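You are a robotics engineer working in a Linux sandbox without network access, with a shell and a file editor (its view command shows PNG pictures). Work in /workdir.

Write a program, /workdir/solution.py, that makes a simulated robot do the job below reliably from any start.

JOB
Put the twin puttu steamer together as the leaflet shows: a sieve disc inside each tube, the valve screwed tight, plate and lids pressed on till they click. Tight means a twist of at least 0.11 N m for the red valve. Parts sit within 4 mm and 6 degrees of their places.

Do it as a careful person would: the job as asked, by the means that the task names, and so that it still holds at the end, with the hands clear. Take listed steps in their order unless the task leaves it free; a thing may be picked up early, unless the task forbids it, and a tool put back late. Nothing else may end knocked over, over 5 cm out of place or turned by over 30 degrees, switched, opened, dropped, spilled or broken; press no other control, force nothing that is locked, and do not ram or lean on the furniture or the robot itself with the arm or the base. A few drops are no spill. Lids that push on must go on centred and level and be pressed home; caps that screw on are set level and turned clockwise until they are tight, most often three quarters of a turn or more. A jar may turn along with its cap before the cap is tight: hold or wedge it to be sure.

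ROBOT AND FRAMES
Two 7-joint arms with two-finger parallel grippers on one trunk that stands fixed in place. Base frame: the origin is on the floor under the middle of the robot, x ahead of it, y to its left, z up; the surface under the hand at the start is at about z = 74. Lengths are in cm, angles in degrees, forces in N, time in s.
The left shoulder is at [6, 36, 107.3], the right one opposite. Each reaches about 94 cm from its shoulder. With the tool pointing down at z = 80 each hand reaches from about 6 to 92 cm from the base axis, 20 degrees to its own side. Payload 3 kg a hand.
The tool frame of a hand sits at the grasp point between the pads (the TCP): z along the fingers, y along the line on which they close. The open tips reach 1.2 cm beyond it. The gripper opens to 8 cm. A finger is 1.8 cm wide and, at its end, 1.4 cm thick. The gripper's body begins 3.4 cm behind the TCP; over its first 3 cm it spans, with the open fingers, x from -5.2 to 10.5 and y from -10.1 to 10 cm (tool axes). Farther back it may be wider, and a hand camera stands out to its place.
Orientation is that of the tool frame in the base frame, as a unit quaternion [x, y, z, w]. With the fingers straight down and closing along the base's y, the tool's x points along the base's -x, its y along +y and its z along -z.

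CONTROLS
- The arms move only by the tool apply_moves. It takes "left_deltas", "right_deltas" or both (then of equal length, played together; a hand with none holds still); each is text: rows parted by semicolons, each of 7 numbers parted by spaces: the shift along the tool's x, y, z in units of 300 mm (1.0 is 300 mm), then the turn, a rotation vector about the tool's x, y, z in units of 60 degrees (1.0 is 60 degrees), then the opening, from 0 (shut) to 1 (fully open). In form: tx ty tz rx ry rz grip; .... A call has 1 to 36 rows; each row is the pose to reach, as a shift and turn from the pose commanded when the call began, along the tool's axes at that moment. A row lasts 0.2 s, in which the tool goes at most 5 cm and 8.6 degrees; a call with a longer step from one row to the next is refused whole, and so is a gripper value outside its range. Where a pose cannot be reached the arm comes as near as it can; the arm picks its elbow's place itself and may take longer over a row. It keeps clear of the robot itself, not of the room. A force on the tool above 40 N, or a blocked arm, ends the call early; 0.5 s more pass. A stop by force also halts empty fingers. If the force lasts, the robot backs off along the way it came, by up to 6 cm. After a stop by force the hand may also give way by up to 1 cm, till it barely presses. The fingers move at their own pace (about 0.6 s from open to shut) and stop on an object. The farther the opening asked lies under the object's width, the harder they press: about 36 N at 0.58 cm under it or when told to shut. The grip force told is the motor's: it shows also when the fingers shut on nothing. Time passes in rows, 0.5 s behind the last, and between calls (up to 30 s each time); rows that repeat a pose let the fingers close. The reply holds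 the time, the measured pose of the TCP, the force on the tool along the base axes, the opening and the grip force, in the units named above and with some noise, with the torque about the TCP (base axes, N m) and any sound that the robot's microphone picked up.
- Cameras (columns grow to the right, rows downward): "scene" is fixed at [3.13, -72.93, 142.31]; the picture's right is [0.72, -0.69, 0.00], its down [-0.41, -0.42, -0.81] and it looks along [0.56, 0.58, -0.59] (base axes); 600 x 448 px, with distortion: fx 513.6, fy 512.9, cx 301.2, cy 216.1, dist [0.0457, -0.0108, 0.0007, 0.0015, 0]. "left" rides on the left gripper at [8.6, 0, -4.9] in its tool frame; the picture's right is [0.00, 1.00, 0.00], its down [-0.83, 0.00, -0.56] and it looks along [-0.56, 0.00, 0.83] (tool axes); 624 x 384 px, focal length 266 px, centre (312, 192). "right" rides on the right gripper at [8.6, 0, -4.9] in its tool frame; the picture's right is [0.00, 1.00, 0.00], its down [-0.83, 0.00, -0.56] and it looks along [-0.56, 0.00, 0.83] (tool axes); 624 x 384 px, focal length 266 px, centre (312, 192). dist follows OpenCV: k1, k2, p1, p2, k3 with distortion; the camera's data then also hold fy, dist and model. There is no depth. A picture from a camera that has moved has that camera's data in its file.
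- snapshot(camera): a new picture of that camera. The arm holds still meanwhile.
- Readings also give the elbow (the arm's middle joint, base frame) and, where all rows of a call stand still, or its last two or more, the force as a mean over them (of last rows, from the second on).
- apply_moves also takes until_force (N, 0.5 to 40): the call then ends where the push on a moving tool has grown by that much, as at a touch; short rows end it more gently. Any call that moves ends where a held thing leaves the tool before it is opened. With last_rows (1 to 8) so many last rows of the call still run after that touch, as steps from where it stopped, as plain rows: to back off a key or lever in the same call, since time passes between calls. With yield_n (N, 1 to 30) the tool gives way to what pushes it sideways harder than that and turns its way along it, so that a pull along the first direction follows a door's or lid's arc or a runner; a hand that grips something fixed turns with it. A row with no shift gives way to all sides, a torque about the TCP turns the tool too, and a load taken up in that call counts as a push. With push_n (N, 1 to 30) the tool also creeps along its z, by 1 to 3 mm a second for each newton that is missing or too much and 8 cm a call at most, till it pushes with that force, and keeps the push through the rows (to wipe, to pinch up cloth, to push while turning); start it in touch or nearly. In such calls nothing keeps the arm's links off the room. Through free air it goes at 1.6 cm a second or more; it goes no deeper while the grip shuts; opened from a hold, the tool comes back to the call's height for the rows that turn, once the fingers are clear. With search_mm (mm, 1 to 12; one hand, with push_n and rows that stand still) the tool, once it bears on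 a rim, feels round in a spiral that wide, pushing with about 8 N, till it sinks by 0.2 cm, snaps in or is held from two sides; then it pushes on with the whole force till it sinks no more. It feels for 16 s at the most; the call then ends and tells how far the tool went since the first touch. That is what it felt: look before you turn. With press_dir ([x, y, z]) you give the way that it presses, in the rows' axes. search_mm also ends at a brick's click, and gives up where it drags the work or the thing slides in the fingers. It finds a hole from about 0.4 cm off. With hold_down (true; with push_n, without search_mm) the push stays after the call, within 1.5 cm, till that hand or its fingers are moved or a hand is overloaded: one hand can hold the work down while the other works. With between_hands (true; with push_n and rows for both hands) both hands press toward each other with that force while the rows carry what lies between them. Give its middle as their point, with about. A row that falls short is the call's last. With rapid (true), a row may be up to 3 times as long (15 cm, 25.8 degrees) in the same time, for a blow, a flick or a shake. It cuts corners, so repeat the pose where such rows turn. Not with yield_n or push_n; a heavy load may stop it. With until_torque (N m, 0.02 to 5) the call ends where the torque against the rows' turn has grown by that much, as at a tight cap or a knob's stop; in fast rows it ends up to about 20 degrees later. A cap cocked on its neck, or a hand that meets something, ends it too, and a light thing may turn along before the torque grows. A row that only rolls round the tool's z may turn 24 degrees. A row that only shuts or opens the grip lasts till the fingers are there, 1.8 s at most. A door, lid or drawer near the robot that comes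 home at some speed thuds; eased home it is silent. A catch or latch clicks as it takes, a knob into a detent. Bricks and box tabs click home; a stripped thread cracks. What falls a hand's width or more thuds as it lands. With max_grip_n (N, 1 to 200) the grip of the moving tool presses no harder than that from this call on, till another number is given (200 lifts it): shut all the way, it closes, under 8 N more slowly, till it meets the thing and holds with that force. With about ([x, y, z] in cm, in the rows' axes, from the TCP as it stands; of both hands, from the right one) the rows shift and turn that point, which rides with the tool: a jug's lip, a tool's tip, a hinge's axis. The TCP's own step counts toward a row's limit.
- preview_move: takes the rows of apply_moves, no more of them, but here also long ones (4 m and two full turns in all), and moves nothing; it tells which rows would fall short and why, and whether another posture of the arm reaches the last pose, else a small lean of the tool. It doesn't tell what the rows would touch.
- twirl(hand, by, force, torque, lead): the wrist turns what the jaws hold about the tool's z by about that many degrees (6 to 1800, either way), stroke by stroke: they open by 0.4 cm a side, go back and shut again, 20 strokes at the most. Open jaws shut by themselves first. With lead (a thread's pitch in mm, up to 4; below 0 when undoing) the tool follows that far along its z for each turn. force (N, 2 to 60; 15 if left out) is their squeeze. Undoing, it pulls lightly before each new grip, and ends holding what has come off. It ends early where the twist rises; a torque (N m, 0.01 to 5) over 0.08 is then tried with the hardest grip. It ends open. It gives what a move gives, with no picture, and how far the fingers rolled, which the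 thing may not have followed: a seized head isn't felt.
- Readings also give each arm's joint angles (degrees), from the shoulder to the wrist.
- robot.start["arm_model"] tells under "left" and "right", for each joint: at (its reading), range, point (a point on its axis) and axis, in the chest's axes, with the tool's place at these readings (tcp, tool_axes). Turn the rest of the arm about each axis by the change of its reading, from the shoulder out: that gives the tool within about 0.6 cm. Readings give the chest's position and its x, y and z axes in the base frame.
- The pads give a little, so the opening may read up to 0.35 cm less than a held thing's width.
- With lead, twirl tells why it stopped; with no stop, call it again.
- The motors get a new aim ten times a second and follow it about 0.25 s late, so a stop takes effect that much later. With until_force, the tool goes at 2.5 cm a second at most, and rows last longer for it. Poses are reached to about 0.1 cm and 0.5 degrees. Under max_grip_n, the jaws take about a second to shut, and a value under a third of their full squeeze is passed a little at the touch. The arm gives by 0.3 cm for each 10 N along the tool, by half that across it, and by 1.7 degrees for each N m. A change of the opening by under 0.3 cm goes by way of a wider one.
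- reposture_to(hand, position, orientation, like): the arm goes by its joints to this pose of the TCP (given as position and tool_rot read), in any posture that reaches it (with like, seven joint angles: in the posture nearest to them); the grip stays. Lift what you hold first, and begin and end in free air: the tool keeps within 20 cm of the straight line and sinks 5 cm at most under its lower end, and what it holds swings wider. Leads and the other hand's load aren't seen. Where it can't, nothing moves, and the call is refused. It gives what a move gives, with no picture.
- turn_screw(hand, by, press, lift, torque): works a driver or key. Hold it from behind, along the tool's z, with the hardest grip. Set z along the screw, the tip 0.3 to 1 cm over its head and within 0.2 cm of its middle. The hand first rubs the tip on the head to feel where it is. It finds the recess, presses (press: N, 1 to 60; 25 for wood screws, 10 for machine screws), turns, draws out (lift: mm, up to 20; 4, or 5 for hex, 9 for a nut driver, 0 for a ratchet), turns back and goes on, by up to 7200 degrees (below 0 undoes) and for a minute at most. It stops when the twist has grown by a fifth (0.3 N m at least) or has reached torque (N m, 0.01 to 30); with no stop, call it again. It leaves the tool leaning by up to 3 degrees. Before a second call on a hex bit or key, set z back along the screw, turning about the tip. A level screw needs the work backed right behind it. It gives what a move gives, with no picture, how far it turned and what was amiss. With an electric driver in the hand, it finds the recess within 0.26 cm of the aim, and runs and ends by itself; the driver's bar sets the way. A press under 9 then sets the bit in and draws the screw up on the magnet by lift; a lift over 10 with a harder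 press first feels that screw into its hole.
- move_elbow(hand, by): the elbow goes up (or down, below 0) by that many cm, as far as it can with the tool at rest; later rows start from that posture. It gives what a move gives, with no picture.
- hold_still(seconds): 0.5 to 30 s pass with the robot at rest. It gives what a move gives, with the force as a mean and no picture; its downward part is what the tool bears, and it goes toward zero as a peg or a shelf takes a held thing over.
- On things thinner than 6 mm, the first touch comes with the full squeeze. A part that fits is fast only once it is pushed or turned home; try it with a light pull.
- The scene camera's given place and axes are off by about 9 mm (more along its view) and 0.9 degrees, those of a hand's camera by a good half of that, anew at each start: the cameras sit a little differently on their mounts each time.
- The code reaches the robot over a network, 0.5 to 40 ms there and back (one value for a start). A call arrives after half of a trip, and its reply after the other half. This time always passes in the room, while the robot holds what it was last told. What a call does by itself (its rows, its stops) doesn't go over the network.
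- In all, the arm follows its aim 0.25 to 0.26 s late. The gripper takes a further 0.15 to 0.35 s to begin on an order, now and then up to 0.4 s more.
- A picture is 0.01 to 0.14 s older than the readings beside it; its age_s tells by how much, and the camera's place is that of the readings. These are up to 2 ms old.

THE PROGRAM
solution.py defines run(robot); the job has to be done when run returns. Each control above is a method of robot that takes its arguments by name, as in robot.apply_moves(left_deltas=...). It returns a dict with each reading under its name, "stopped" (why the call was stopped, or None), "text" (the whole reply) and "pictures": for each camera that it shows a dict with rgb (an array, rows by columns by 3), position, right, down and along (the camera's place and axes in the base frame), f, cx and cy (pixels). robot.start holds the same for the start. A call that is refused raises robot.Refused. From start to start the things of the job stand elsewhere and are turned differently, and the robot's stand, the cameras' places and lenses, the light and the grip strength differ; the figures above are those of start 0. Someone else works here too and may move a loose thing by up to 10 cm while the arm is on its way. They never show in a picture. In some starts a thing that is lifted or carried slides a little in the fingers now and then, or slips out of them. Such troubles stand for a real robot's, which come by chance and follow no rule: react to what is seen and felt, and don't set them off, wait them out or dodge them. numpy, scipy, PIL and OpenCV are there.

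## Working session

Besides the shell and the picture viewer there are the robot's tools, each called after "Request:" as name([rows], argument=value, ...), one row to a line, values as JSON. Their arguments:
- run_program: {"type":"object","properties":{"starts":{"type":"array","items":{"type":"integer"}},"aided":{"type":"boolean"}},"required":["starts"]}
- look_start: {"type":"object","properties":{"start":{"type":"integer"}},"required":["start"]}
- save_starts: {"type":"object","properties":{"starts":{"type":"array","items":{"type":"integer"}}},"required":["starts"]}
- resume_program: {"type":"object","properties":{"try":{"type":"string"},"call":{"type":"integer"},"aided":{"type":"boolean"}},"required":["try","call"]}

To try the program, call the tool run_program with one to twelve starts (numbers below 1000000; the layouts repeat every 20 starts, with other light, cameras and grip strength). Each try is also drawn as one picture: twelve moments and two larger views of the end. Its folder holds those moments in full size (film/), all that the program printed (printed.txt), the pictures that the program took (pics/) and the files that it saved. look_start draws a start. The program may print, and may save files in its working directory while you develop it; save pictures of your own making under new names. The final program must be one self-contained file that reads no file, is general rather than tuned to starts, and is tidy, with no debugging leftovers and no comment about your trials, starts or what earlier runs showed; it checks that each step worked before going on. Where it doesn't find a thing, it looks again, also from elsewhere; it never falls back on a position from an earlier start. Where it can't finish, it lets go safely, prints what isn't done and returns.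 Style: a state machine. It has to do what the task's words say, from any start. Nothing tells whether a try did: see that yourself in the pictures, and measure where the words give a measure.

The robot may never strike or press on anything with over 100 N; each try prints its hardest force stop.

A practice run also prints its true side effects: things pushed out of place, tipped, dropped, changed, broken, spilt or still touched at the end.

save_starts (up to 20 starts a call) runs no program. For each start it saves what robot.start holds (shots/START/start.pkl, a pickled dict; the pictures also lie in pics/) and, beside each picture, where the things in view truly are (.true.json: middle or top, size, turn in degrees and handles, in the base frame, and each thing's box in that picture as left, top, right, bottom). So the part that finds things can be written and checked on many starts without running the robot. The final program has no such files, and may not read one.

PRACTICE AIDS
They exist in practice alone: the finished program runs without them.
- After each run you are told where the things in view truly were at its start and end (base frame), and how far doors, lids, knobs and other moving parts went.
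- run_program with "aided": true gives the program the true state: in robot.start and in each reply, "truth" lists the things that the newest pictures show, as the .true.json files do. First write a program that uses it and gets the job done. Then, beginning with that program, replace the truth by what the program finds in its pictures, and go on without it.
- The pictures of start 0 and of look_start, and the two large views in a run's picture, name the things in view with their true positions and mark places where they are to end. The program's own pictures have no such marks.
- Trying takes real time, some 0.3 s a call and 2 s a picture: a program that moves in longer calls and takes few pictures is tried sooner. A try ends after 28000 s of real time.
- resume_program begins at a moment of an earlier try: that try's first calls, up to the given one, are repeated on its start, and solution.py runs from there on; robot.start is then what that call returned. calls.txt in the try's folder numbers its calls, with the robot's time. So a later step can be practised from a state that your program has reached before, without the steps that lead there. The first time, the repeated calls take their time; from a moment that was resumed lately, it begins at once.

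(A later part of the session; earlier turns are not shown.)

```bash
cd /workdir; for d in runs/01[4-9]* runs/02*; do echo $d $(head -1 $d/printed.txt | grep -o "W[0-9]*") $(tail -1 $d/printed.txt| grep -o "W.*"); done; cat runs/014*/printed.txt
```

```text
runs/014_start0 W8218 W8280 44.6
runs/014_start1 W8217 W8264 32.1
runs/014_start13 W8189 W8233 32.1
runs/014_start17 W8160 W8201 31.4
runs/014_start19 W8161 W8201 32.4
runs/014_start2 W8159 W8202 32.3
runs/014_start3 W8187 W8231 32.0
runs/014_start4 W8184 W8227 31.7
runs/014_start5 W8187 W8231 32.3
runs/014_start6 W8215 W8263 32.8
runs/014_start7 W8159 W8201 31.5
runs/014_start9 W8216 W8266 32.5
runs/02*
survey left [ 50.4   40.02 112.36] [-0.6, -6.9, -3.7, 116.1, -2.0, 90.8, -4.0] W8218 2.0
survey right [ 50.49 -39.93 112.36] [1.0, -6.9, -5.3, 116.1, -1.7, 90.6, -3.7] W8218 2.0
survey left [ 72.68  37.79 112.41] [-0.2, 42.9, -2.4, 44.4, 1.0, 112.7, -1.6] W8222 4.1
survey right [ 72.53 -38.32 112.03] [0.3, 41.5, -4.0, 47.5, 1.6, 110.9, -2.7] W8222 4.1
survey left [ 60.12  18.14 112.37] [12.7, 15.1, 4.0, 88.5, 4.7, 95.6, 16.4] W8226 6.1
survey right [ 59.73 -17.76 112.97] [14.3, 14.7, 2.7, 88.2, 4.9, 96.5, 16.5] W8227 6.1
calib left [53.47 -6.34 99.42] [33.2, 19.6, 9.4, 104.1, -3.9, 56.8, 76.9] W8233 10.6
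calib left [60.1  -5.27 96.97] [30.2, 56.2, 15.9, 45.3, -11.5, 107.6, 4.3] W8236 13.4
calib left [60.3   1.16 99.36] [4.8, 24.1, 31.6, 101.3, -14.4, 58.9, -75.5] W8241 16.3
calib left [ 51.54   6.23 108.4 ] [4.2, -1.3, 28.7, 117.9, 0.8, 63.2, -24.7] W8246 18.7
calib right [5.376e+01 2.000e-02 9.927e+01] [17.6, 13.9, 20.6, 113.5, -6.5, 53.3, 79.6] W8254 24.1
calib right [60.17 -2.41 96.94] [15.2, 43.6, 25.1, 70.1, -14.0, 97.8, 7.9] W8257 26.9
calib right [59.93 -8.7  99.35] [-11.1, 18.2, 40.7, 111.6, -14.6, 55.1, -75.3] W8261 29.9
calib right [ 50.77 -12.87 108.52] [-12.6, -10.3, 38.1, 125.6, 7.4, 62.7, -30.1] W8265 32.2
hand right [ 51.89 -21.74 107.93] [-5.4, -9.7, 4.7, 136.6, 62.0, 71.4, -122.5] W8269 35.5
hand right [ 51.88 -21.75 107.92] [-5.4, -9.7, 4.7, 136.5, 62.0, 71.4, -122.5] W8274 39.4
hand right [ 51.89 -21.75 107.92] [-5.4, -9.7, 4.7, 136.5, 62.0, 71.4, -122.5] W8280 44.6
survey left [ 50.78  39.95 112.55] [0.4, -6.4, -4.5, 115.2, -1.8, 91.0, -3.9] W8217 1.8
survey right [ 50.6  -39.79 112.45] [-1.5, -6.7, -2.6, 115.8, -1.7, 90.7, -3.7] W8218 1.8
survey left [ 72.16  38.03 112.34] [0.4, 40.2, -3.4, 49.2, 0.9, 110.6, -2.5] W8221 3.9
survey right [ 72.46 -38.09 112.73] [-0.8, 42.7, -1.5, 44.4, 0.2, 113.2, -2.1] W8222 3.9
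survey left [ 60.12  18.05 112.51] [13.5, 15.2, 3.2, 88.1, 4.8, 96.0, 16.4] W8226 5.8
survey right [ 59.91 -18.02 112.4 ] [11.9, 14.9, 5.0, 88.8, 4.7, 95.7, 16.7] W8227 5.8
calib left [61.84 -7.83 99.3 ] [35.1, 32.7, 4.0, 83.4, -2.5, 63.7, 75.4] W8233 10.3
calib left [65.52 -6.53 97.87] [31.4, 64.5, 9.5, 28.1, -3.5, 104.5, 30.7] W8236 12.3
calib left [67.93  0.26 99.41] [12.6, 35.9, 23.2, 81.1, -14.8, 66.0, -76.5] W8241 15.8
calib left [ 59.11   5.03 108.51] [13.6, 11.5, 18.0, 102.3, -3.6, 66.7, -21.4] W8246 18.2
calib right [61.05 -0.42 99.15] [18.2, 23.8, 16.8, 98.8, -7.8, 59.0, 79.8] W8253 23.8
calib right [67.74 -3.04 97.24] [23.1, 66.4, 16.8, 26.0, -12.6, 113.7, 10.1] W8257 26.6
calib right [67.46 -9.83 99.18] [-1.8, 28.0, 29.3, 95.5, -15.1, 60.6, -75.7] W8261 29.8
calib right [ 57.97 -13.04 108.37] [-1.2, 3.1, 25.5, 113.2, -1.6, 63.7, -22.4] W8264 32.1
survey left [ 50.36  39.95 112.49] [0.2, -7.1, -4.4, 116.2, -1.9, 90.7, -3.9] W8189 2.0
survey right [ 50.18 -40.1  112.56] [1.0, -7.5, -5.3, 116.4, -2.1, 90.8, -3.7] W8190 2.0
survey left [ 72.39  37.99 112.26] [0.0, 41.2, -3.1, 47.7, 1.4, 111.1, -2.1] W8193 4.0
survey right [ 72.63 -37.86 112.15] [0.4, 43.0, -3.8, 44.8, 1.8, 112.6, -2.5] W8194 4.0
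survey left [ 60.33  18.1  112.59] [13.3, 15.7, 3.3, 87.4, 4.8, 96.3, 16.3] W8197 6.0
survey right [ 60.36 -18.06 112.53] [14.2, 15.7, 2.5, 87.3, 4.7, 96.2, 16.6] W8198 6.0
calib left [60.25 -4.94 99.19] [33.3, 27.2, 4.5, 92.3, -2.7, 60.9, 75.9] W8203 10.3
calib left [65.64 -3.82 97.51] [29.0, 63.1, 11.2, 31.3, -5.5, 106.6, 20.6] W8207 12.5
calib left [66.85  3.23 99.42] [10.2, 30.9, 22.5, 88.8, -13.1, 62.9, -76.6] W8210 15.8
calib left [ 57.87   7.65 108.2 ] [11.7, 7.3, 17.8, 108.0, -2.6, 65.1, -22.3] W8214 18.2
calib right [60.69  1.69 99.45] [21.3, 24.7, 15.4, 97.0, -7.9, 59.2, 79.4] W8221 23.8
calib right [ 6.627e+01 -3.000e-02  9.724e+01] [24.7, 64.7, 17.8, 29.5, -12.4, 111.6, 13.2] W8225 26.5
calib right [66.66 -6.95 99.3 ] [0.0, 28.9, 30.5, 94.3, -16.2, 61.1, -74.8] W8230 29.7
calib right [ 57.37 -10.88 108.35] [-0.1, 4.0, 26.7, 112.2, -1.8, 64.1, -22.7] W8233 32.1
survey left [ 50.65  39.9  112.5 ] [1.1, -6.6, -5.1, 115.6, -2.0, 90.8, -3.5] W8160 1.8
survey right [ 50.46 -40.04 112.49] [-2.7, -6.7, -1.8, 115.7, -1.6, 91.1, -4.1] W8160 1.8
survey left [ 72.15  38.05 112.31] [0.4, 40.4, -3.9, 49.0, 1.8, 110.8, -2.7] W8163 3.7
survey right [ 72.31 -38.03 112.45] [-1.3, 40.8, -0.6, 47.9, -0.1, 111.2, -1.7] W8164 3.7
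survey left [ 60.46  18.13 112.54] [14.0, 15.8, 2.5, 87.2, 4.9, 96.3, 16.1] W8167 5.7
survey right [ 60.43 -18.02 112.33] [11.3, 15.7, 5.9, 87.7, 3.9, 95.7, 16.8] W8167 5.7
calib left [40.34 -8.09 99.02] [35.1, 7.5, 17.3, 122.0, -2.9, 50.9, 77.4] W8171 10.3
calib left [47.32 -7.97 97.22] [30.4, 35.0, 21.4, 82.9, -9.8, 92.4, 6.8] W8175 13.1
calib left [48.57 -1.37 99.27] [9.5, 9.5, 32.7, 120.6, -6.9, 51.3, -80.9] W8180 16.0
calib left [ 40.67   4.88 108.43] [8.5, -17.1, 31.3, 132.5, 9.9, 62.7, -32.6] W8183 18.3
calib right [40.78 -2.83 99.18] [9.9, -6.4, 33.6, 137.4, 4.4, 48.2, 72.9] W8189 23.4
calib right [47.5  -4.13 96.89] [9.4, 21.9, 31.2, 105.7, -9.1, 83.9, 7.2] W8193 26.1
calib right [ 47.85 -10.54  99.32] [-1.6, -4.8, 32.8, 135.8, 3.1, 48.2, -88.6] W8197 29.1
calib right [ 39.08 -15.74 108.25] [-4.7, -34.4, 32.5, 145.0, 19.6, 66.2, -42.6] W8201 31.4
survey left [ 50.36  39.97 112.44] [-6.5, -7.1, 2.0, 116.2, -1.2, 90.7, -4.4] W8161 2.7
survey right [ 50.56 -40.11 112.44] [11.9, -7.1, -15.7, 115.9, -3.1, 90.7, -2.7] W8162 2.7
survey left [ 72.77  37.74 112.3 ] [-2.8, 42.9, 3.1, 44.6, -2.2, 112.4, -0.7] W8165 4.8
survey right [ 72.21 -37.82 112.3 ] [5.6, 41.4, -13.6, 48.1, 7.2, 111.5, -4.8] W8166 4.8
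survey left [ 59.84  18.23 112.41] [7.9, 14.8, 9.6, 89.1, 3.5, 95.5, 17.4] W8169 6.8
survey right [ 60.21 -17.99 112.78] [22.6, 15.7, -7.5, 87.2, 7.3, 96.9, 14.3] W8169 6.8
calib left [49.39  5.67 99.47] [19.3, 2.3, 15.8, 127.8, -0.9, 50.0, 76.3] W8174 10.8
calib left [56.25  8.3  96.94] [14.4, 28.9, 17.6, 92.1, -7.3, 88.6, 4.8] W8177 13.6
calib left [55.11 14.6  99.27] [-0.7, 3.6, 24.4, 126.9, -2.2, 49.7, -84.4] W8181 16.5
calib left [ 46.03  18.26 108.27] [-4.5, -21.8, 26.2, 137.4, 11.0, 62.8, -34.0] W8184 18.8
calib right [48.58 11.99 98.96] [36.7, 21.0, 13.0, 103.0, -5.2, 56.7, 77.9] W8191 24.4
calib right [55.87 11.33 97.06] [37.0, 61.6, 18.1, 35.8, -14.1, 112.0, 4.0] W8193 27.2
calib right [56.59  4.99 99.49] [8.5, 26.0, 35.1, 99.6, -17.2, 60.0, -74.1] W8197 30.1
calib right [ 48.56  -1.24 108.08] [6.6, -0.3, 32.5, 117.4, 0.4, 62.6, -24.7] W8201 32.4
survey left [ 50.47  39.94 112.6 ] [-0.4, -6.9, -3.8, 115.8, -1.6, 91.0, -3.9] W8159 1.6
survey right [ 50.39 -39.86 112.47] [-3.0, -7.2, -1.3, 116.3, -1.5, 90.6, -3.8] W8160 1.6
survey left [ 72.16  37.92 112.06] [-0.1, 40.1, -2.5, 49.7, 0.8, 110.3, -2.1] W8163 3.7
survey right [ 72.5  -38.14 112.53] [-1.6, 42.4, -0.2, 45.1, -0.4, 112.6, -1.6] W8164 3.7
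survey left [ 60.52  18.07 112.63] [12.9, 16.1, 3.9, 86.7, 4.5, 96.6, 16.6] W8167 5.8
survey right [ 60.3  -18.07 112.32] [10.9, 15.7, 6.3, 87.8, 4.0, 96.0, 16.6] W8168 5.8
calib left [ 37.93 -11.88  99.29] [36.8, 10.1, 20.1, 118.5, -4.6, 51.9, 78.1] W8173 10.8
calib left [ 44.85 -12.36  97.  ] [33.7, 39.5, 24.5, 76.7, -12.6, 95.2, 7.7] W8176 13.6
calib left [46.69 -6.14 99.23] [8.8, 14.2, 39.0, 116.1, -11.3, 53.0, -77.5] W8182 16.6
calib left [ 39.41   0.71 108.45] [7.5, -14.1, 36.9, 129.0, 9.3, 62.5, -31.8] W8185 19.0
calib right [38.19 -7.42 99.2 ] [8.7, -16.2, 33.0, 146.3, 11.7, 48.2, 68.0] W8191 24.1
calib right [45.77 -8.46 97.08] [8.5, 13.9, 27.7, 115.1, -5.4, 80.5, 4.2] W8195 26.9
calib right [ 45.41 -15.19  99.22] [6.5, -12.1, 21.4, 143.9, 5.9, 47.4, -91.4] W8198 29.9
calib right [ 36.36 -19.53 108.44] [0.9, -41.2, 24.6, 151.2, 16.9, 68.2, -41.2] W8202 32.3
survey left [ 50.42  39.92 112.48] [-5.0, -6.8, 0.6, 115.9, -1.5, 91.1, -4.3] W8187 2.4
survey right [ 50.49 -40.13 112.43] [10.2, -7.0, -14.0, 115.9, -2.9, 90.9, -2.9] W8189 2.4
survey left [ 72.43  38.19 112.64] [-2.5, 41.8, 1.6, 46.0, -1.6, 112.2, -1.5] W8191 4.4
survey right [ 72.33 -37.9  112.64] [4.6, 41.7, -12.1, 46.9, 6.4, 111.9, -4.5] W8193 4.4
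survey left [ 60.41  17.93 112.22] [9.3, 15.7, 8.2, 87.9, 3.6, 95.4, 17.6] W8196 6.4
survey right [ 60.37 -17.92 112.33] [21.5, 15.8, -6.0, 87.6, 6.7, 96.0, 15.1] W8197 6.4
calib left [65.98  8.27 99.46] [21.3, 23.5, 3.9, 97.8, -1.5, 58.7, 75.4] W8202 10.6
calib left [71.48 11.24 97.17] [17.4, 64.7, 9.2, 28.6, -5.9, 112.2, 9.8] W8206 13.2
calib left [70.4  17.85 99.33] [-1.8, 26.3, 20.6, 95.6, -10.6, 59.7, -78.1] W8210 16.3
calib left [ 60.73  20.02 108.4 ] [0.4, 3.6, 16.3, 112.3, -1.1, 64.5, -23.3] W8214 18.6
calib right [65.14 15.43 99.28] [38.5, 53.6, 5.3, 47.7, -4.4, 78.9, 75.1] W8221 24.4
calib right [65.73 15.24 99.05] [38.5, 64.4, 6.1, 28.2, -4.0, 89.9, 67.3] W8223 25.4
calib right [72.    7.69 99.34] [25.8, 60.0, 19.9, 38.0, -17.0, 84.0, -79.6] W8228 29.7
calib right [ 63.22   2.64 108.33] [22.2, 26.3, 15.1, 81.2, -6.9, 73.4, -19.5] W8231 32.0
survey left [ 50.29  39.93 112.42] [-2.4, -7.3, -1.9, 116.4, -1.7, 90.6, -3.9] W8184 2.0
survey right [ 50.46 -40.03 112.62] [4.3, -7.0, -8.4, 115.8, -2.1, 91.0, -3.7] W8184 2.0
survey left [ 72.53  38.03 112.42] [-1.2, 42.3, -0.7, 45.4, -0.1, 112.3, -1.8] W8187 4.0
survey right [ 72.13 -38.06 112.22] [2.0, 40.4, -6.9, 49.3, 3.3, 110.6, -3.5] W8188 4.0
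survey left [ 60.43  17.94 112.2 ] [11.4, 15.9, 5.7, 87.6, 4.3, 95.7, 16.9] W8192 6.0
survey right [ 60.57 -18.03 112.49] [16.9, 16.3, -0.7, 86.5, 5.3, 96.7, 16.1] W8193 6.0
calib left [59.56 -3.67 99.28] [30.5, 24.9, 6.9, 96.1, -3.3, 59.5, 76.3] W8197 10.1
calib left [65.16 -1.87 97.57] [29.4, 64.5, 8.6, 28.2, -5.1, 111.9, 11.2] W8200 12.6
calib left [65.82  4.8  99.29] [10.3, 27.5, 20.5, 93.8, -10.9, 60.6, -77.9] W8204 15.8
calib left [ 56.67   8.88 108.31] [12.2, 4.1, 16.3, 111.8, -1.1, 64.0, -23.4] W8209 18.1
calib right [59.77  2.94 99.38] [24.9, 24.6, 12.7, 96.9, -5.9, 59.2, 78.0] W8215 23.6
calib right [65.35  1.34 97.12] [27.5, 64.9, 14.0, 28.8, -9.9, 111.9, 10.5] W8219 26.2
calib right [65.85 -5.33 99.43] [-0.3, 29.5, 32.8, 94.0, -17.6, 61.7, -74.1] W8223 29.4
calib right [ 56.63  -9.47 108.33] [-0.9, 4.0, 29.2, 112.3, -2.0, 64.1, -22.4] W8227 31.7
survey left [ 50.03  39.96 112.65] [3.5, -7.6, -7.6, 116.4, -2.2, 91.1, -3.6] W8187 2.2
survey right [ 50.46 -39.97 112.37] [-3.3, -6.9, -1.1, 116.1, -1.6, 90.6, -4.3] W8188 2.2
survey left [ 72.76  37.98 112.05] [1.5, 42.8, -6.1, 45.2, 3.1, 112.1, -2.9] W8191 4.1
survey right [ 72.42 -37.95 112.18] [-1.4, 41.5, -0.1, 47.1, -0.7, 111.7, -1.1] W8193 4.1
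survey left [ 60.26  17.83 112.8 ] [16.2, 15.5, 0.2, 87.2, 5.5, 96.5, 16.4] W8196 6.0
survey right [ 60.28 -18.11 112.74] [10.5, 15.4, 6.5, 87.6, 4.2, 96.2, 16.7] W8196 6.0
calib left [ 57.01 -15.63  98.94] [42.1, 36.2, 4.4, 78.2, -3.0, 65.4, 75.3] W8202 11.0
calib left [ 60.3  -15.23  98.13] [39.3, 64.9, 9.2, 27.4, -3.2, 101.1, 39.2] W8205 12.7
calib left [64.68 -8.48 99.16] [21.2, 40.9, 23.1, 73.1, -15.8, 69.1, -76.6] W8210 16.4
calib left [ 56.12  -3.   108.48] [22.1, 15.3, 17.7, 97.2, -4.9, 68.1, -20.2] W8214 18.7
calib right [58.44 -9.04 99.08] [9.5, 12.8, 18.6, 115.0, -5.3, 53.4, 79.0] W8220 24.3
calib right [ 64.53 -12.21  96.97] [6.3, 41.7, 23.2, 72.7, -12.5, 96.5, 7.0] W8223 27.1
calib right [ 62.99 -18.52  99.6 ] [-17.9, 15.4, 37.1, 113.7, -11.8, 54.1, -76.9] W8228 30.0
calib right [ 53.15 -20.92 108.06] [-22.0, -11.8, 37.8, 127.5, 8.4, 62.2, -30.6] W8231 32.3
survey left [ 50.6   40.17 112.3 ] [-0.5, -6.6, -3.9, 115.8, -1.8, 90.7, -4.2] W8215 2.1
survey right [ 50.37 -40.11 112.29] [-1.2, -6.9, -3.1, 116.3, -2.0, 90.6, -3.8] W8216 2.1
survey left [ 72.33  37.82 112.39] [0.1, 41.1, -2.6, 47.5, 0.6, 111.3, -2.2] W8219 4.2
survey right [ 72.38 -37.83 112.56] [-0.6, 41.6, -1.8, 46.5, 0.8, 112.0, -1.9] W8220 4.2
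survey left [ 60.34  17.47 112.37] [13.3, 15.9, 4.0, 87.3, 4.7, 95.9, 17.2] W8224 6.2
survey right [ 60.27 -18.38 112.7 ] [12.1, 15.1, 4.5, 88.0, 4.3, 96.0, 16.3] W8224 6.2
calib left [ 64.98 -10.26  99.78] [35.8, 41.3, 3.5, 68.5, -2.3, 69.8, 74.7] W8230 10.6
calib left [67.15 -9.62 98.78] [33.3, 65.9, 8.6, 24.9, -3.6, 98.0, 50.0] W8234 12.1
calib left [71.28 -2.49 99.06] [16.5, 46.5, 22.8, 63.7, -16.8, 73.0, -76.6] W8239 16.1
calib left [ 62.55   1.96 108.62] [16.7, 20.2, 17.0, 90.0, -6.3, 70.9, -19.6] W8243 18.4
calib right [65.68 -3.69 98.91] [17.8, 27.7, 12.7, 92.7, -6.8, 60.6, 78.1] W8251 24.6
calib right [70.42 -5.97 97.64] [19.9, 65.9, 14.9, 26.2, -9.2, 110.8, 18.3] W8255 27.0
calib right [ 70.56 -12.75  99.26] [1.4, 30.1, 22.7, 90.4, -12.9, 62.1, -77.1] W8260 30.4
calib right [ 60.79 -15.55 108.5 ] [3.0, 5.9, 18.1, 109.4, -1.8, 64.7, -22.6] W8263 32.8
survey left [ 50.42  40.02 112.43] [-3.4, -6.9, -1.0, 116.0, -1.7, 90.8, -4.3] W8159 2.3
survey right [ 50.41 -40.01 112.45] [7.5, -7.2, -11.3, 116.2, -2.7, 90.7, -3.3] W8160 2.3
survey left [ 72.35  38.02 112.44] [-1.7, 41.1, 0.1, 47.5, -0.5, 111.3, -1.3] W8163 4.3
survey right [ 72.34 -38.11 112.41] [3.3, 41.2, -9.7, 47.8, 5.0, 111.3, -3.9] W8163 4.3
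survey left [ 60.39  18.03 112.55] [10.6, 15.8, 6.6, 87.2, 3.9, 96.3, 17.1] W8166 6.3
survey right [ 60.52 -17.92 112.63] [19.1, 16.0, -3.4, 86.8, 6.4, 96.6, 15.1] W8167 6.3
calib left [49.09 -0.43 99.29] [26.6, 7.9, 14.0, 121.0, -2.5, 51.1, 77.0] W8171 10.3
calib left [56.1   0.86 96.92] [21.4, 36.6, 18.4, 80.0, -9.0, 93.3, 5.4] W8175 13.1
calib left [55.9   7.56 99.26] [1.1, 10.6, 29.6, 118.8, -6.9, 51.8, -80.6] W8179 16.0
calib left [ 46.97  12.08 108.41] [0.3, -14.9, 28.2, 131.2, 8.0, 62.2, -30.8] W8182 18.3
calib right [49.19  5.38 99.3 ] [26.9, 13.8, 17.8, 113.3, -5.1, 53.7, 78.1] W8189 23.5
calib right [55.85  4.35 97.05] [24.1, 44.2, 22.8, 68.2, -12.8, 98.6, 7.6] W8193 26.2
calib right [56.25 -2.19 99.36] [-1.6, 17.9, 38.1, 111.4, -13.4, 55.0, -76.3] W8197 29.2
calib right [ 47.63  -7.19 108.31] [-2.8, -9.3, 36.0, 125.3, 6.0, 62.6, -28.8] W8201 31.5
survey left [ 50.48  40.02 112.52] [-0.4, -6.9, -3.8, 115.9, -2.0, 90.9, -4.1] W8216 1.9
survey right [ 50.37 -40.07 112.46] [2.2, -7.1, -6.4, 116.1, -2.1, 90.8, -3.6] W8217 1.9
survey left [ 72.43  38.1  112.24] [-0.3, 41.5, -2.6, 47.2, 1.0, 111.4, -2.1] W8220 4.0
survey right [ 72.44 -37.93 112.35] [1.0, 41.5, -4.9, 47.1, 2.3, 111.4, -2.7] W8221 4.0
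survey left [ 60.28  17.99 112.61] [13.0, 15.6, 3.9, 87.3, 4.5, 96.5, 16.6] W8225 6.2
survey right [ 60.22 -17.98 112.5 ] [15.1, 15.5, 1.5, 87.6, 5.0, 96.3, 15.9] W8226 6.2
calib left [56.12 -7.01 99.39] [34.0, 23.6, 7.6, 97.9, -3.5, 58.6, 76.6] W8232 10.6
calib left [62.25 -5.74 97.15] [32.7, 65.9, 11.8, 26.6, -8.1, 113.1, 9.7] W8237 13.3
calib left [62.98  1.04 99.33] [12.5, 26.7, 22.4, 95.3, -11.6, 60.3, -77.6] W8242 16.5
calib left [ 54.07   5.8  108.34] [13.8, 3.0, 18.6, 113.1, -1.0, 64.0, -23.5] W8247 18.9
calib right [56.45 -0.29 99.17] [20.3, 17.1, 16.1, 108.7, -5.7, 54.9, 78.7] W8254 24.4
calib right [63.21 -2.56 97.11] [18.2, 49.7, 21.4, 58.1, -13.6, 102.5, 6.4] W8258 27.1
calib right [62.53 -9.   99.24] [-8.1, 21.9, 37.2, 106.1, -15.8, 57.3, -74.7] W8262 30.1
calib right [ 53.19 -12.93 108.39] [-9.6, -5.5, 34.7, 121.9, 3.5, 62.4, -26.9] W8266 32.5head: cannot open 'runs/02*/printed.txt' for reading: No such file or directory
tail: cannot open 'runs/02*/printed.txt' for reading: No such file or directory
```

```bash
cd /workdir; ls; ls dev runs | head -80; cat dev/lib0.py; cat dev/mont.py; cat mk.sh
```

```text
dev
mk.sh
pics
runs
shots
solution.py
start0
view
dev:
aid.py
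e1.py
e10.py
e11.py
e2.py
e3.py
e4.py
e5.py
e6.py
e7.py
e8.py
e9.py
lib0.py
mont.py

runs:
002_start0
003_start0
004_start0
005_start0
006_start0
007_start0
008_start0
009_start0
010_start0
011_start0
012_start0
013_start0
014_start0
014_start1
014_start13
014_start17
014_start19
014_start2
014_start3
014_start4
014_start5
014_start6
014_start7
014_start9
import numpy as np, cv2, math, pickle, time, os
from scipy.spatial.transform import Rotation as Rot

def down(yaw=0.0):
    """Fingers down; yaw 0 = camera toward the robot."""
    return Rot.from_euler('z', yaw, degrees=True).as_matrix() @ np.diag([-1.0, 1.0, -1.0])

def rotv(v):
    return Rot.from_rotvec(np.radians(np.asarray(v, float))).as_matrix()

class Arm:
    def __init__(s, bot, name):
        s.bot, s.name = bot, name
        s.grip = 1.0
    @property
    def p(s): return np.array(s.bot.last[s.name + '_position'], float)
    @property
    def R(s): return Rot.from_quat(s.bot.last[s.name + '_tool_rot']).as_matrix()
    @property
    def F(s): return np.array(s.bot.last[s.name + '_contact_force'], float)
    @property
    def T(s): return np.array(s.bot.last[s.name + '_torque'], float)
    @property
    def w(s): return s.bot.last[s.name + '_gripper_width']
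    @property
    def q(s): return s.bot.last[s.name + '_joint angles']
    def rows(s, rows, **kw):
        txt = '; '.join(' '.join('%.5f' % v for v in r) for r in rows)
        r = s.bot.robot.apply_moves(**{s.name + '_deltas': txt}, **kw)
        s.bot.last = r
        if s.bot.verbose: print('   ', s.name, len(rows), kw, '->', s.p, 'F', s.F, 'T', s.T, 'w', s.w, 'stop', r['stopped'], {k: v for k, v in r.items() if not k.startswith(('left', 'right', 'chest', 'text', 'pictures', 'truth', 'stopped'))})
        return r
    def move(s, p=None, R=None, step=4.0, astep=7.5, grip=None, hold=0, **kw):
        if grip is not None: s.grip = grip
        p = s.p if p is None else np.asarray(p, float)
        R = s.R if R is None else R
        while True:
            d = s.R.T @ (p - s.p); rv = Rot.from_matrix(s.R.T @ R).as_rotvec(degrees=True)
            n = max(1, int(math.ceil(max(np.linalg.norm(d) / step, np.linalg.norm(rv) / astep))))
            m = min(n, 36 - hold)
            rows = [list(d * k / n / 30) + list(rv * k / n / 60) + [s.grip] for k in range(1, m + 1)]
            if m == n: rows += [rows[-1]] * hold
            r = s.rows(rows, **kw)
            if m == n or r['stopped']: return r
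    def rel(s, d, **kw):
        if 'grip' in kw: s.grip = kw.pop('grip')
        step = kw.pop('step', 4.0); hold = kw.pop('hold', 0)
        d = s.R.T @ np.asarray(d, float)
        n = max(1, int(math.ceil(np.linalg.norm(d) / step)))
        rows = [list(d * k / n / 30) + [0, 0, 0, s.grip] for k in range(1, n + 1)]
        return s.rows(rows + [rows[-1]] * hold, **kw)
    def setgrip(s, g, **kw):
        s.grip = g
        return s.rows([[0] * 6 + [g]] * 3, **kw)
    def snap(s):
        return s.bot.snap(s.name)

class Bot:
    def __init__(s, robot):
        s.robot = robot; s.last = robot.start; s.verbose = True
        s.L, s.Rr = Arm(s, 'left'), Arm(s, 'right')
    def snap(s, cam):
        r = s.robot.snapshot(camera=cam)
        if cam + '_position' in r or 'left_position' in r: s.last = r
        return r['pictures'][cam]
import sys,glob,numpy as np
from PIL import Image, ImageDraw
# usage: mont.py run out cols scale [crop x0,y0,x1,y1 or -] names...
run,out,cols,scale,crop=sys.argv[1:6]; cols=int(cols); scale=float(scale)
d=glob.glob(f'/workdir/runs/{run}*')[0]
names=sys.argv[6:]
fs=[f for n in names for f in sorted(glob.glob(f'{d}/pics/{n}*.png'))] if names else [f for f in sorted(glob.glob(f'{d}/pics/*.png')) if '/000_' not in f]
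ims=[]
for f in fs:
    im=Image.open(f).convert('RGB')
    if crop!='-': im=im.crop([int(v) for v in crop.split(',')])
    im=im.resize((int(im.width*scale),int(im.height*scale)),Image.BICUBIC)
    ImageDraw.Draw(im).text((2,2),f.split('/')[-1][:-4],fill=(255,255,0))
    ims.append(im)
W=max(i.width for i in ims);H=max(i.height for i in ims)
o=Image.new('RGB',(W*cols,H*((len(ims)+cols-1)//cols)))
for k,i in enumerate(ims): o.paste(i,(W*(k%cols),H*(k//cols)))
o.save(f'/workdir/view/{out}.png'); print(len(ims),o.size)
#!/bin/bash
cd /workdir; cat "$@" > solution.py
```

```bash
cd /workdir; cat dev/e11.py; cat shots/0/*scene*.true.json 2>/dev/null | head -60; ls shots/0 shots/0/pics
```

```text
import json
CAM = np.array([8.6, 0, -4.9]); ALONG = np.array([-0.5619, 0, 0.8272])
def both(b, goals):
    ds = {}
    n = 1
    for a, (p, R) in goals.items():
        d = a.R.T @ (p - a.p); rv = Rot.from_matrix(a.R.T @ R).as_rotvec(degrees=True)
        ds[a] = (d, rv); n = max(n, int(np.ceil(max(np.linalg.norm(d) / 4.5, np.linalg.norm(rv) / 8))))
    kw = {}
    for a, (d, rv) in ds.items():
        rows = [list(d * k / n / 30) + list(rv * k / n / 60) + [1] for k in list(range(1, n + 1)) + [n]]
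        kw[a.name + '_deltas'] = '; '.join(' '.join('%.5f' % v for v in r) for r in rows)
    b.last = b.robot.apply_moves(**kw)
def run(robot):
    b = Bot(robot); b.verbose = False; L, R = b.L, b.Rr
    log = []
    def shot(a, tag):
        pic = a.snap(); log.append(dict(tag=tag, cam=a.name, pic=pic, truth=b.last.get('truth'), p=a.p, R=a.R, q=a.q, w=a.w, elbow=b.last[a.name + '_elbow']))
        print(tag, a.name, a.p, a.q, 'W%.0f' % (time.time() % 10000), b.last['time'])
    for x, y in ((44, 40), (66, 38), (54, 18)):
        Rs = rotv([0, 20, 0]) @ down(0)
        both(b, {a: (np.array([x, s * y, 120]) - Rs @ CAM, Rs) for a, s in ((L, 1), (R, -1))})
        shot(L, 'survey'); shot(R, 'survey')
    pot = np.array([t for t in robot.start['truth'] if t['name'] == 'puttu pot'][0]['centre']); pot[2] = 83.5
    park = lambda a: (np.array([42, 42 if a is L else -42, 108.]), down(0))
    for a, o, s in ((L, R, 1), (R, L, -1)):
        az = np.degrees(np.arctan2(pot[1] - 36 * s, pot[0] - 6))
        for i, (dy, lean, dist) in enumerate(((70 * s, 0, 25), (0, 28, 22), (-80 * s, 0, 25), (-20 * s, 0, 36))):
            Rv = rotv([0, 0, az + dy]) @ rotv([0, lean, 0]) @ down(0)
            g = {a: (pot - Rv @ (ALONG * dist + CAM), Rv)}
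            if i == 0: both(b, {o: park(o)})
            both(b, g); shot(a, 'calib')
    if robot.start['left_position'][0] == 58.45:
        both(b, {R: (np.array([52, -22, 108.]), rotv([0, 0, 90]) @ rotv([0, -56, 0]) @ down(0)), L: (np.array([52, 12, 98.]), down(0))}); shot(R, 'hand')
        both(b, {L: (np.array([52, 12, 98.]), down(-90))}); shot(R, 'hand')
        both(b, {L: (np.array([52, 12, 98.]), down(80))}); shot(R, 'hand')
    pickle.dump(log, open('log.pkl', 'wb'))
shots/0:
pics
start.pkl

shots/0/pics:
000_left.json
000_left.png
000_left.true.json
000_right.json
000_right.png
000_right.true.json
000_scene.json
000_scene.png
000_scene.true.json
```

```bash
cd /workdir; python3 -c "
import json
d=json.load(open('shots/0/pics/000_scene.true.json'))
for t in (d if isinstance(d,list) else d.get('things',d)): print(t)
"; python3 dev/mont.py 014_start5 m5 3 0.8 -
```

```text
{'name': 'puttu pot', 'centre': [57.9, -3.6, 78.7], 'size': [24.4, 18.0, 9.5], 'yaw': 176.0, 'tilt': 0, 'foot_top_z': [74.0, 83.5], 'box': [209, 179, 316, 258]}
{'name': 'orange gasket', 'centre': [69.8, -27.9, 74.8], 'size': [16.4, 16.4, 1.5], 'yaw': -90.0, 'tilt': 0, 'foot_top_z': [74.0, 75.5], 'box': [350, 236, 434, 291]}
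{'name': 'sieve disc', 'centre': [71.7, 38.9, 75.8], 'size': [4.4, 4.4, 3.6], 'yaw': -94.0, 'tilt': 0, 'foot_top_z': [74.0, 77.6], 'box': [196, 135, 212, 152]}
{'name': 'puttu tube', 'centre': [50.4, -22.9, 80.7], 'size': [5.5, 5.5, 13.5], 'yaw': -106.0, 'tilt': 0, 'foot_top_z': [74.0, 87.5], 'box': [287, 233, 319, 311]}
{'name': 'sieve disc', 'centre': [57.6, 38.2, 75.8], 'size': [4.4, 4.4, 3.6], 'yaw': 147.0, 'tilt': 0, 'foot_top_z': [74.0, 77.6], 'box': [153, 153, 170, 170]}
{'name': 'puttu tube', 'centre': [67.6, -48.1, 80.7], 'size': [5.5, 5.5, 13.5], 'yaw': -107.0, 'tilt': 0, 'foot_top_z': [74.0, 87.5], 'box': [460, 259, 511, 340]}
{'name': 'socket plate', 'centre': [61.4, 20.7, 75.8], 'size': [16.4, 16.4, 3.6], 'yaw': -63.0, 'tilt': 0, 'foot_top_z': [74.0, 77.6], 'box': [177, 165, 246, 201]}
{'name': 'red valve', 'centre': [39.7, 10.1, 75.3], 'size': [2.6, 2.6, 2.6], 'yaw': 168.0, 'tilt': 0, 'foot_top_z': [74.0, 76.6], 'box': [148, 231, 163, 247]}
{'name': 'tube lid', 'centre': [49.6, -35.8, 75.5], 'size': [6.0, 6.0, 3.1], 'yaw': 179.0, 'tilt': 0, 'foot_top_z': [74.0, 77.1], 'box': [335, 326, 371, 357]}
{'name': 'tube lid', 'centre': [52.7, -51.5, 75.5], 'size': [6.0, 6.0, 3.1], 'yaw': 128.0, 'tilt': 0, 'foot_top_z': [74.0, 77.1], 'box': [423, 371, 465, 408]}
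{'name': 'leaflet', 'centre': [87.0, -6.3, 87.3], 'size': [42.0, 19.3, 26.5], 'yaw': -90.0, 'tilt': 0, 'foot_top_z': [74.0, 100.5], 'box': [277, 78, 477, 244]}
14 (1497, 1535)
```

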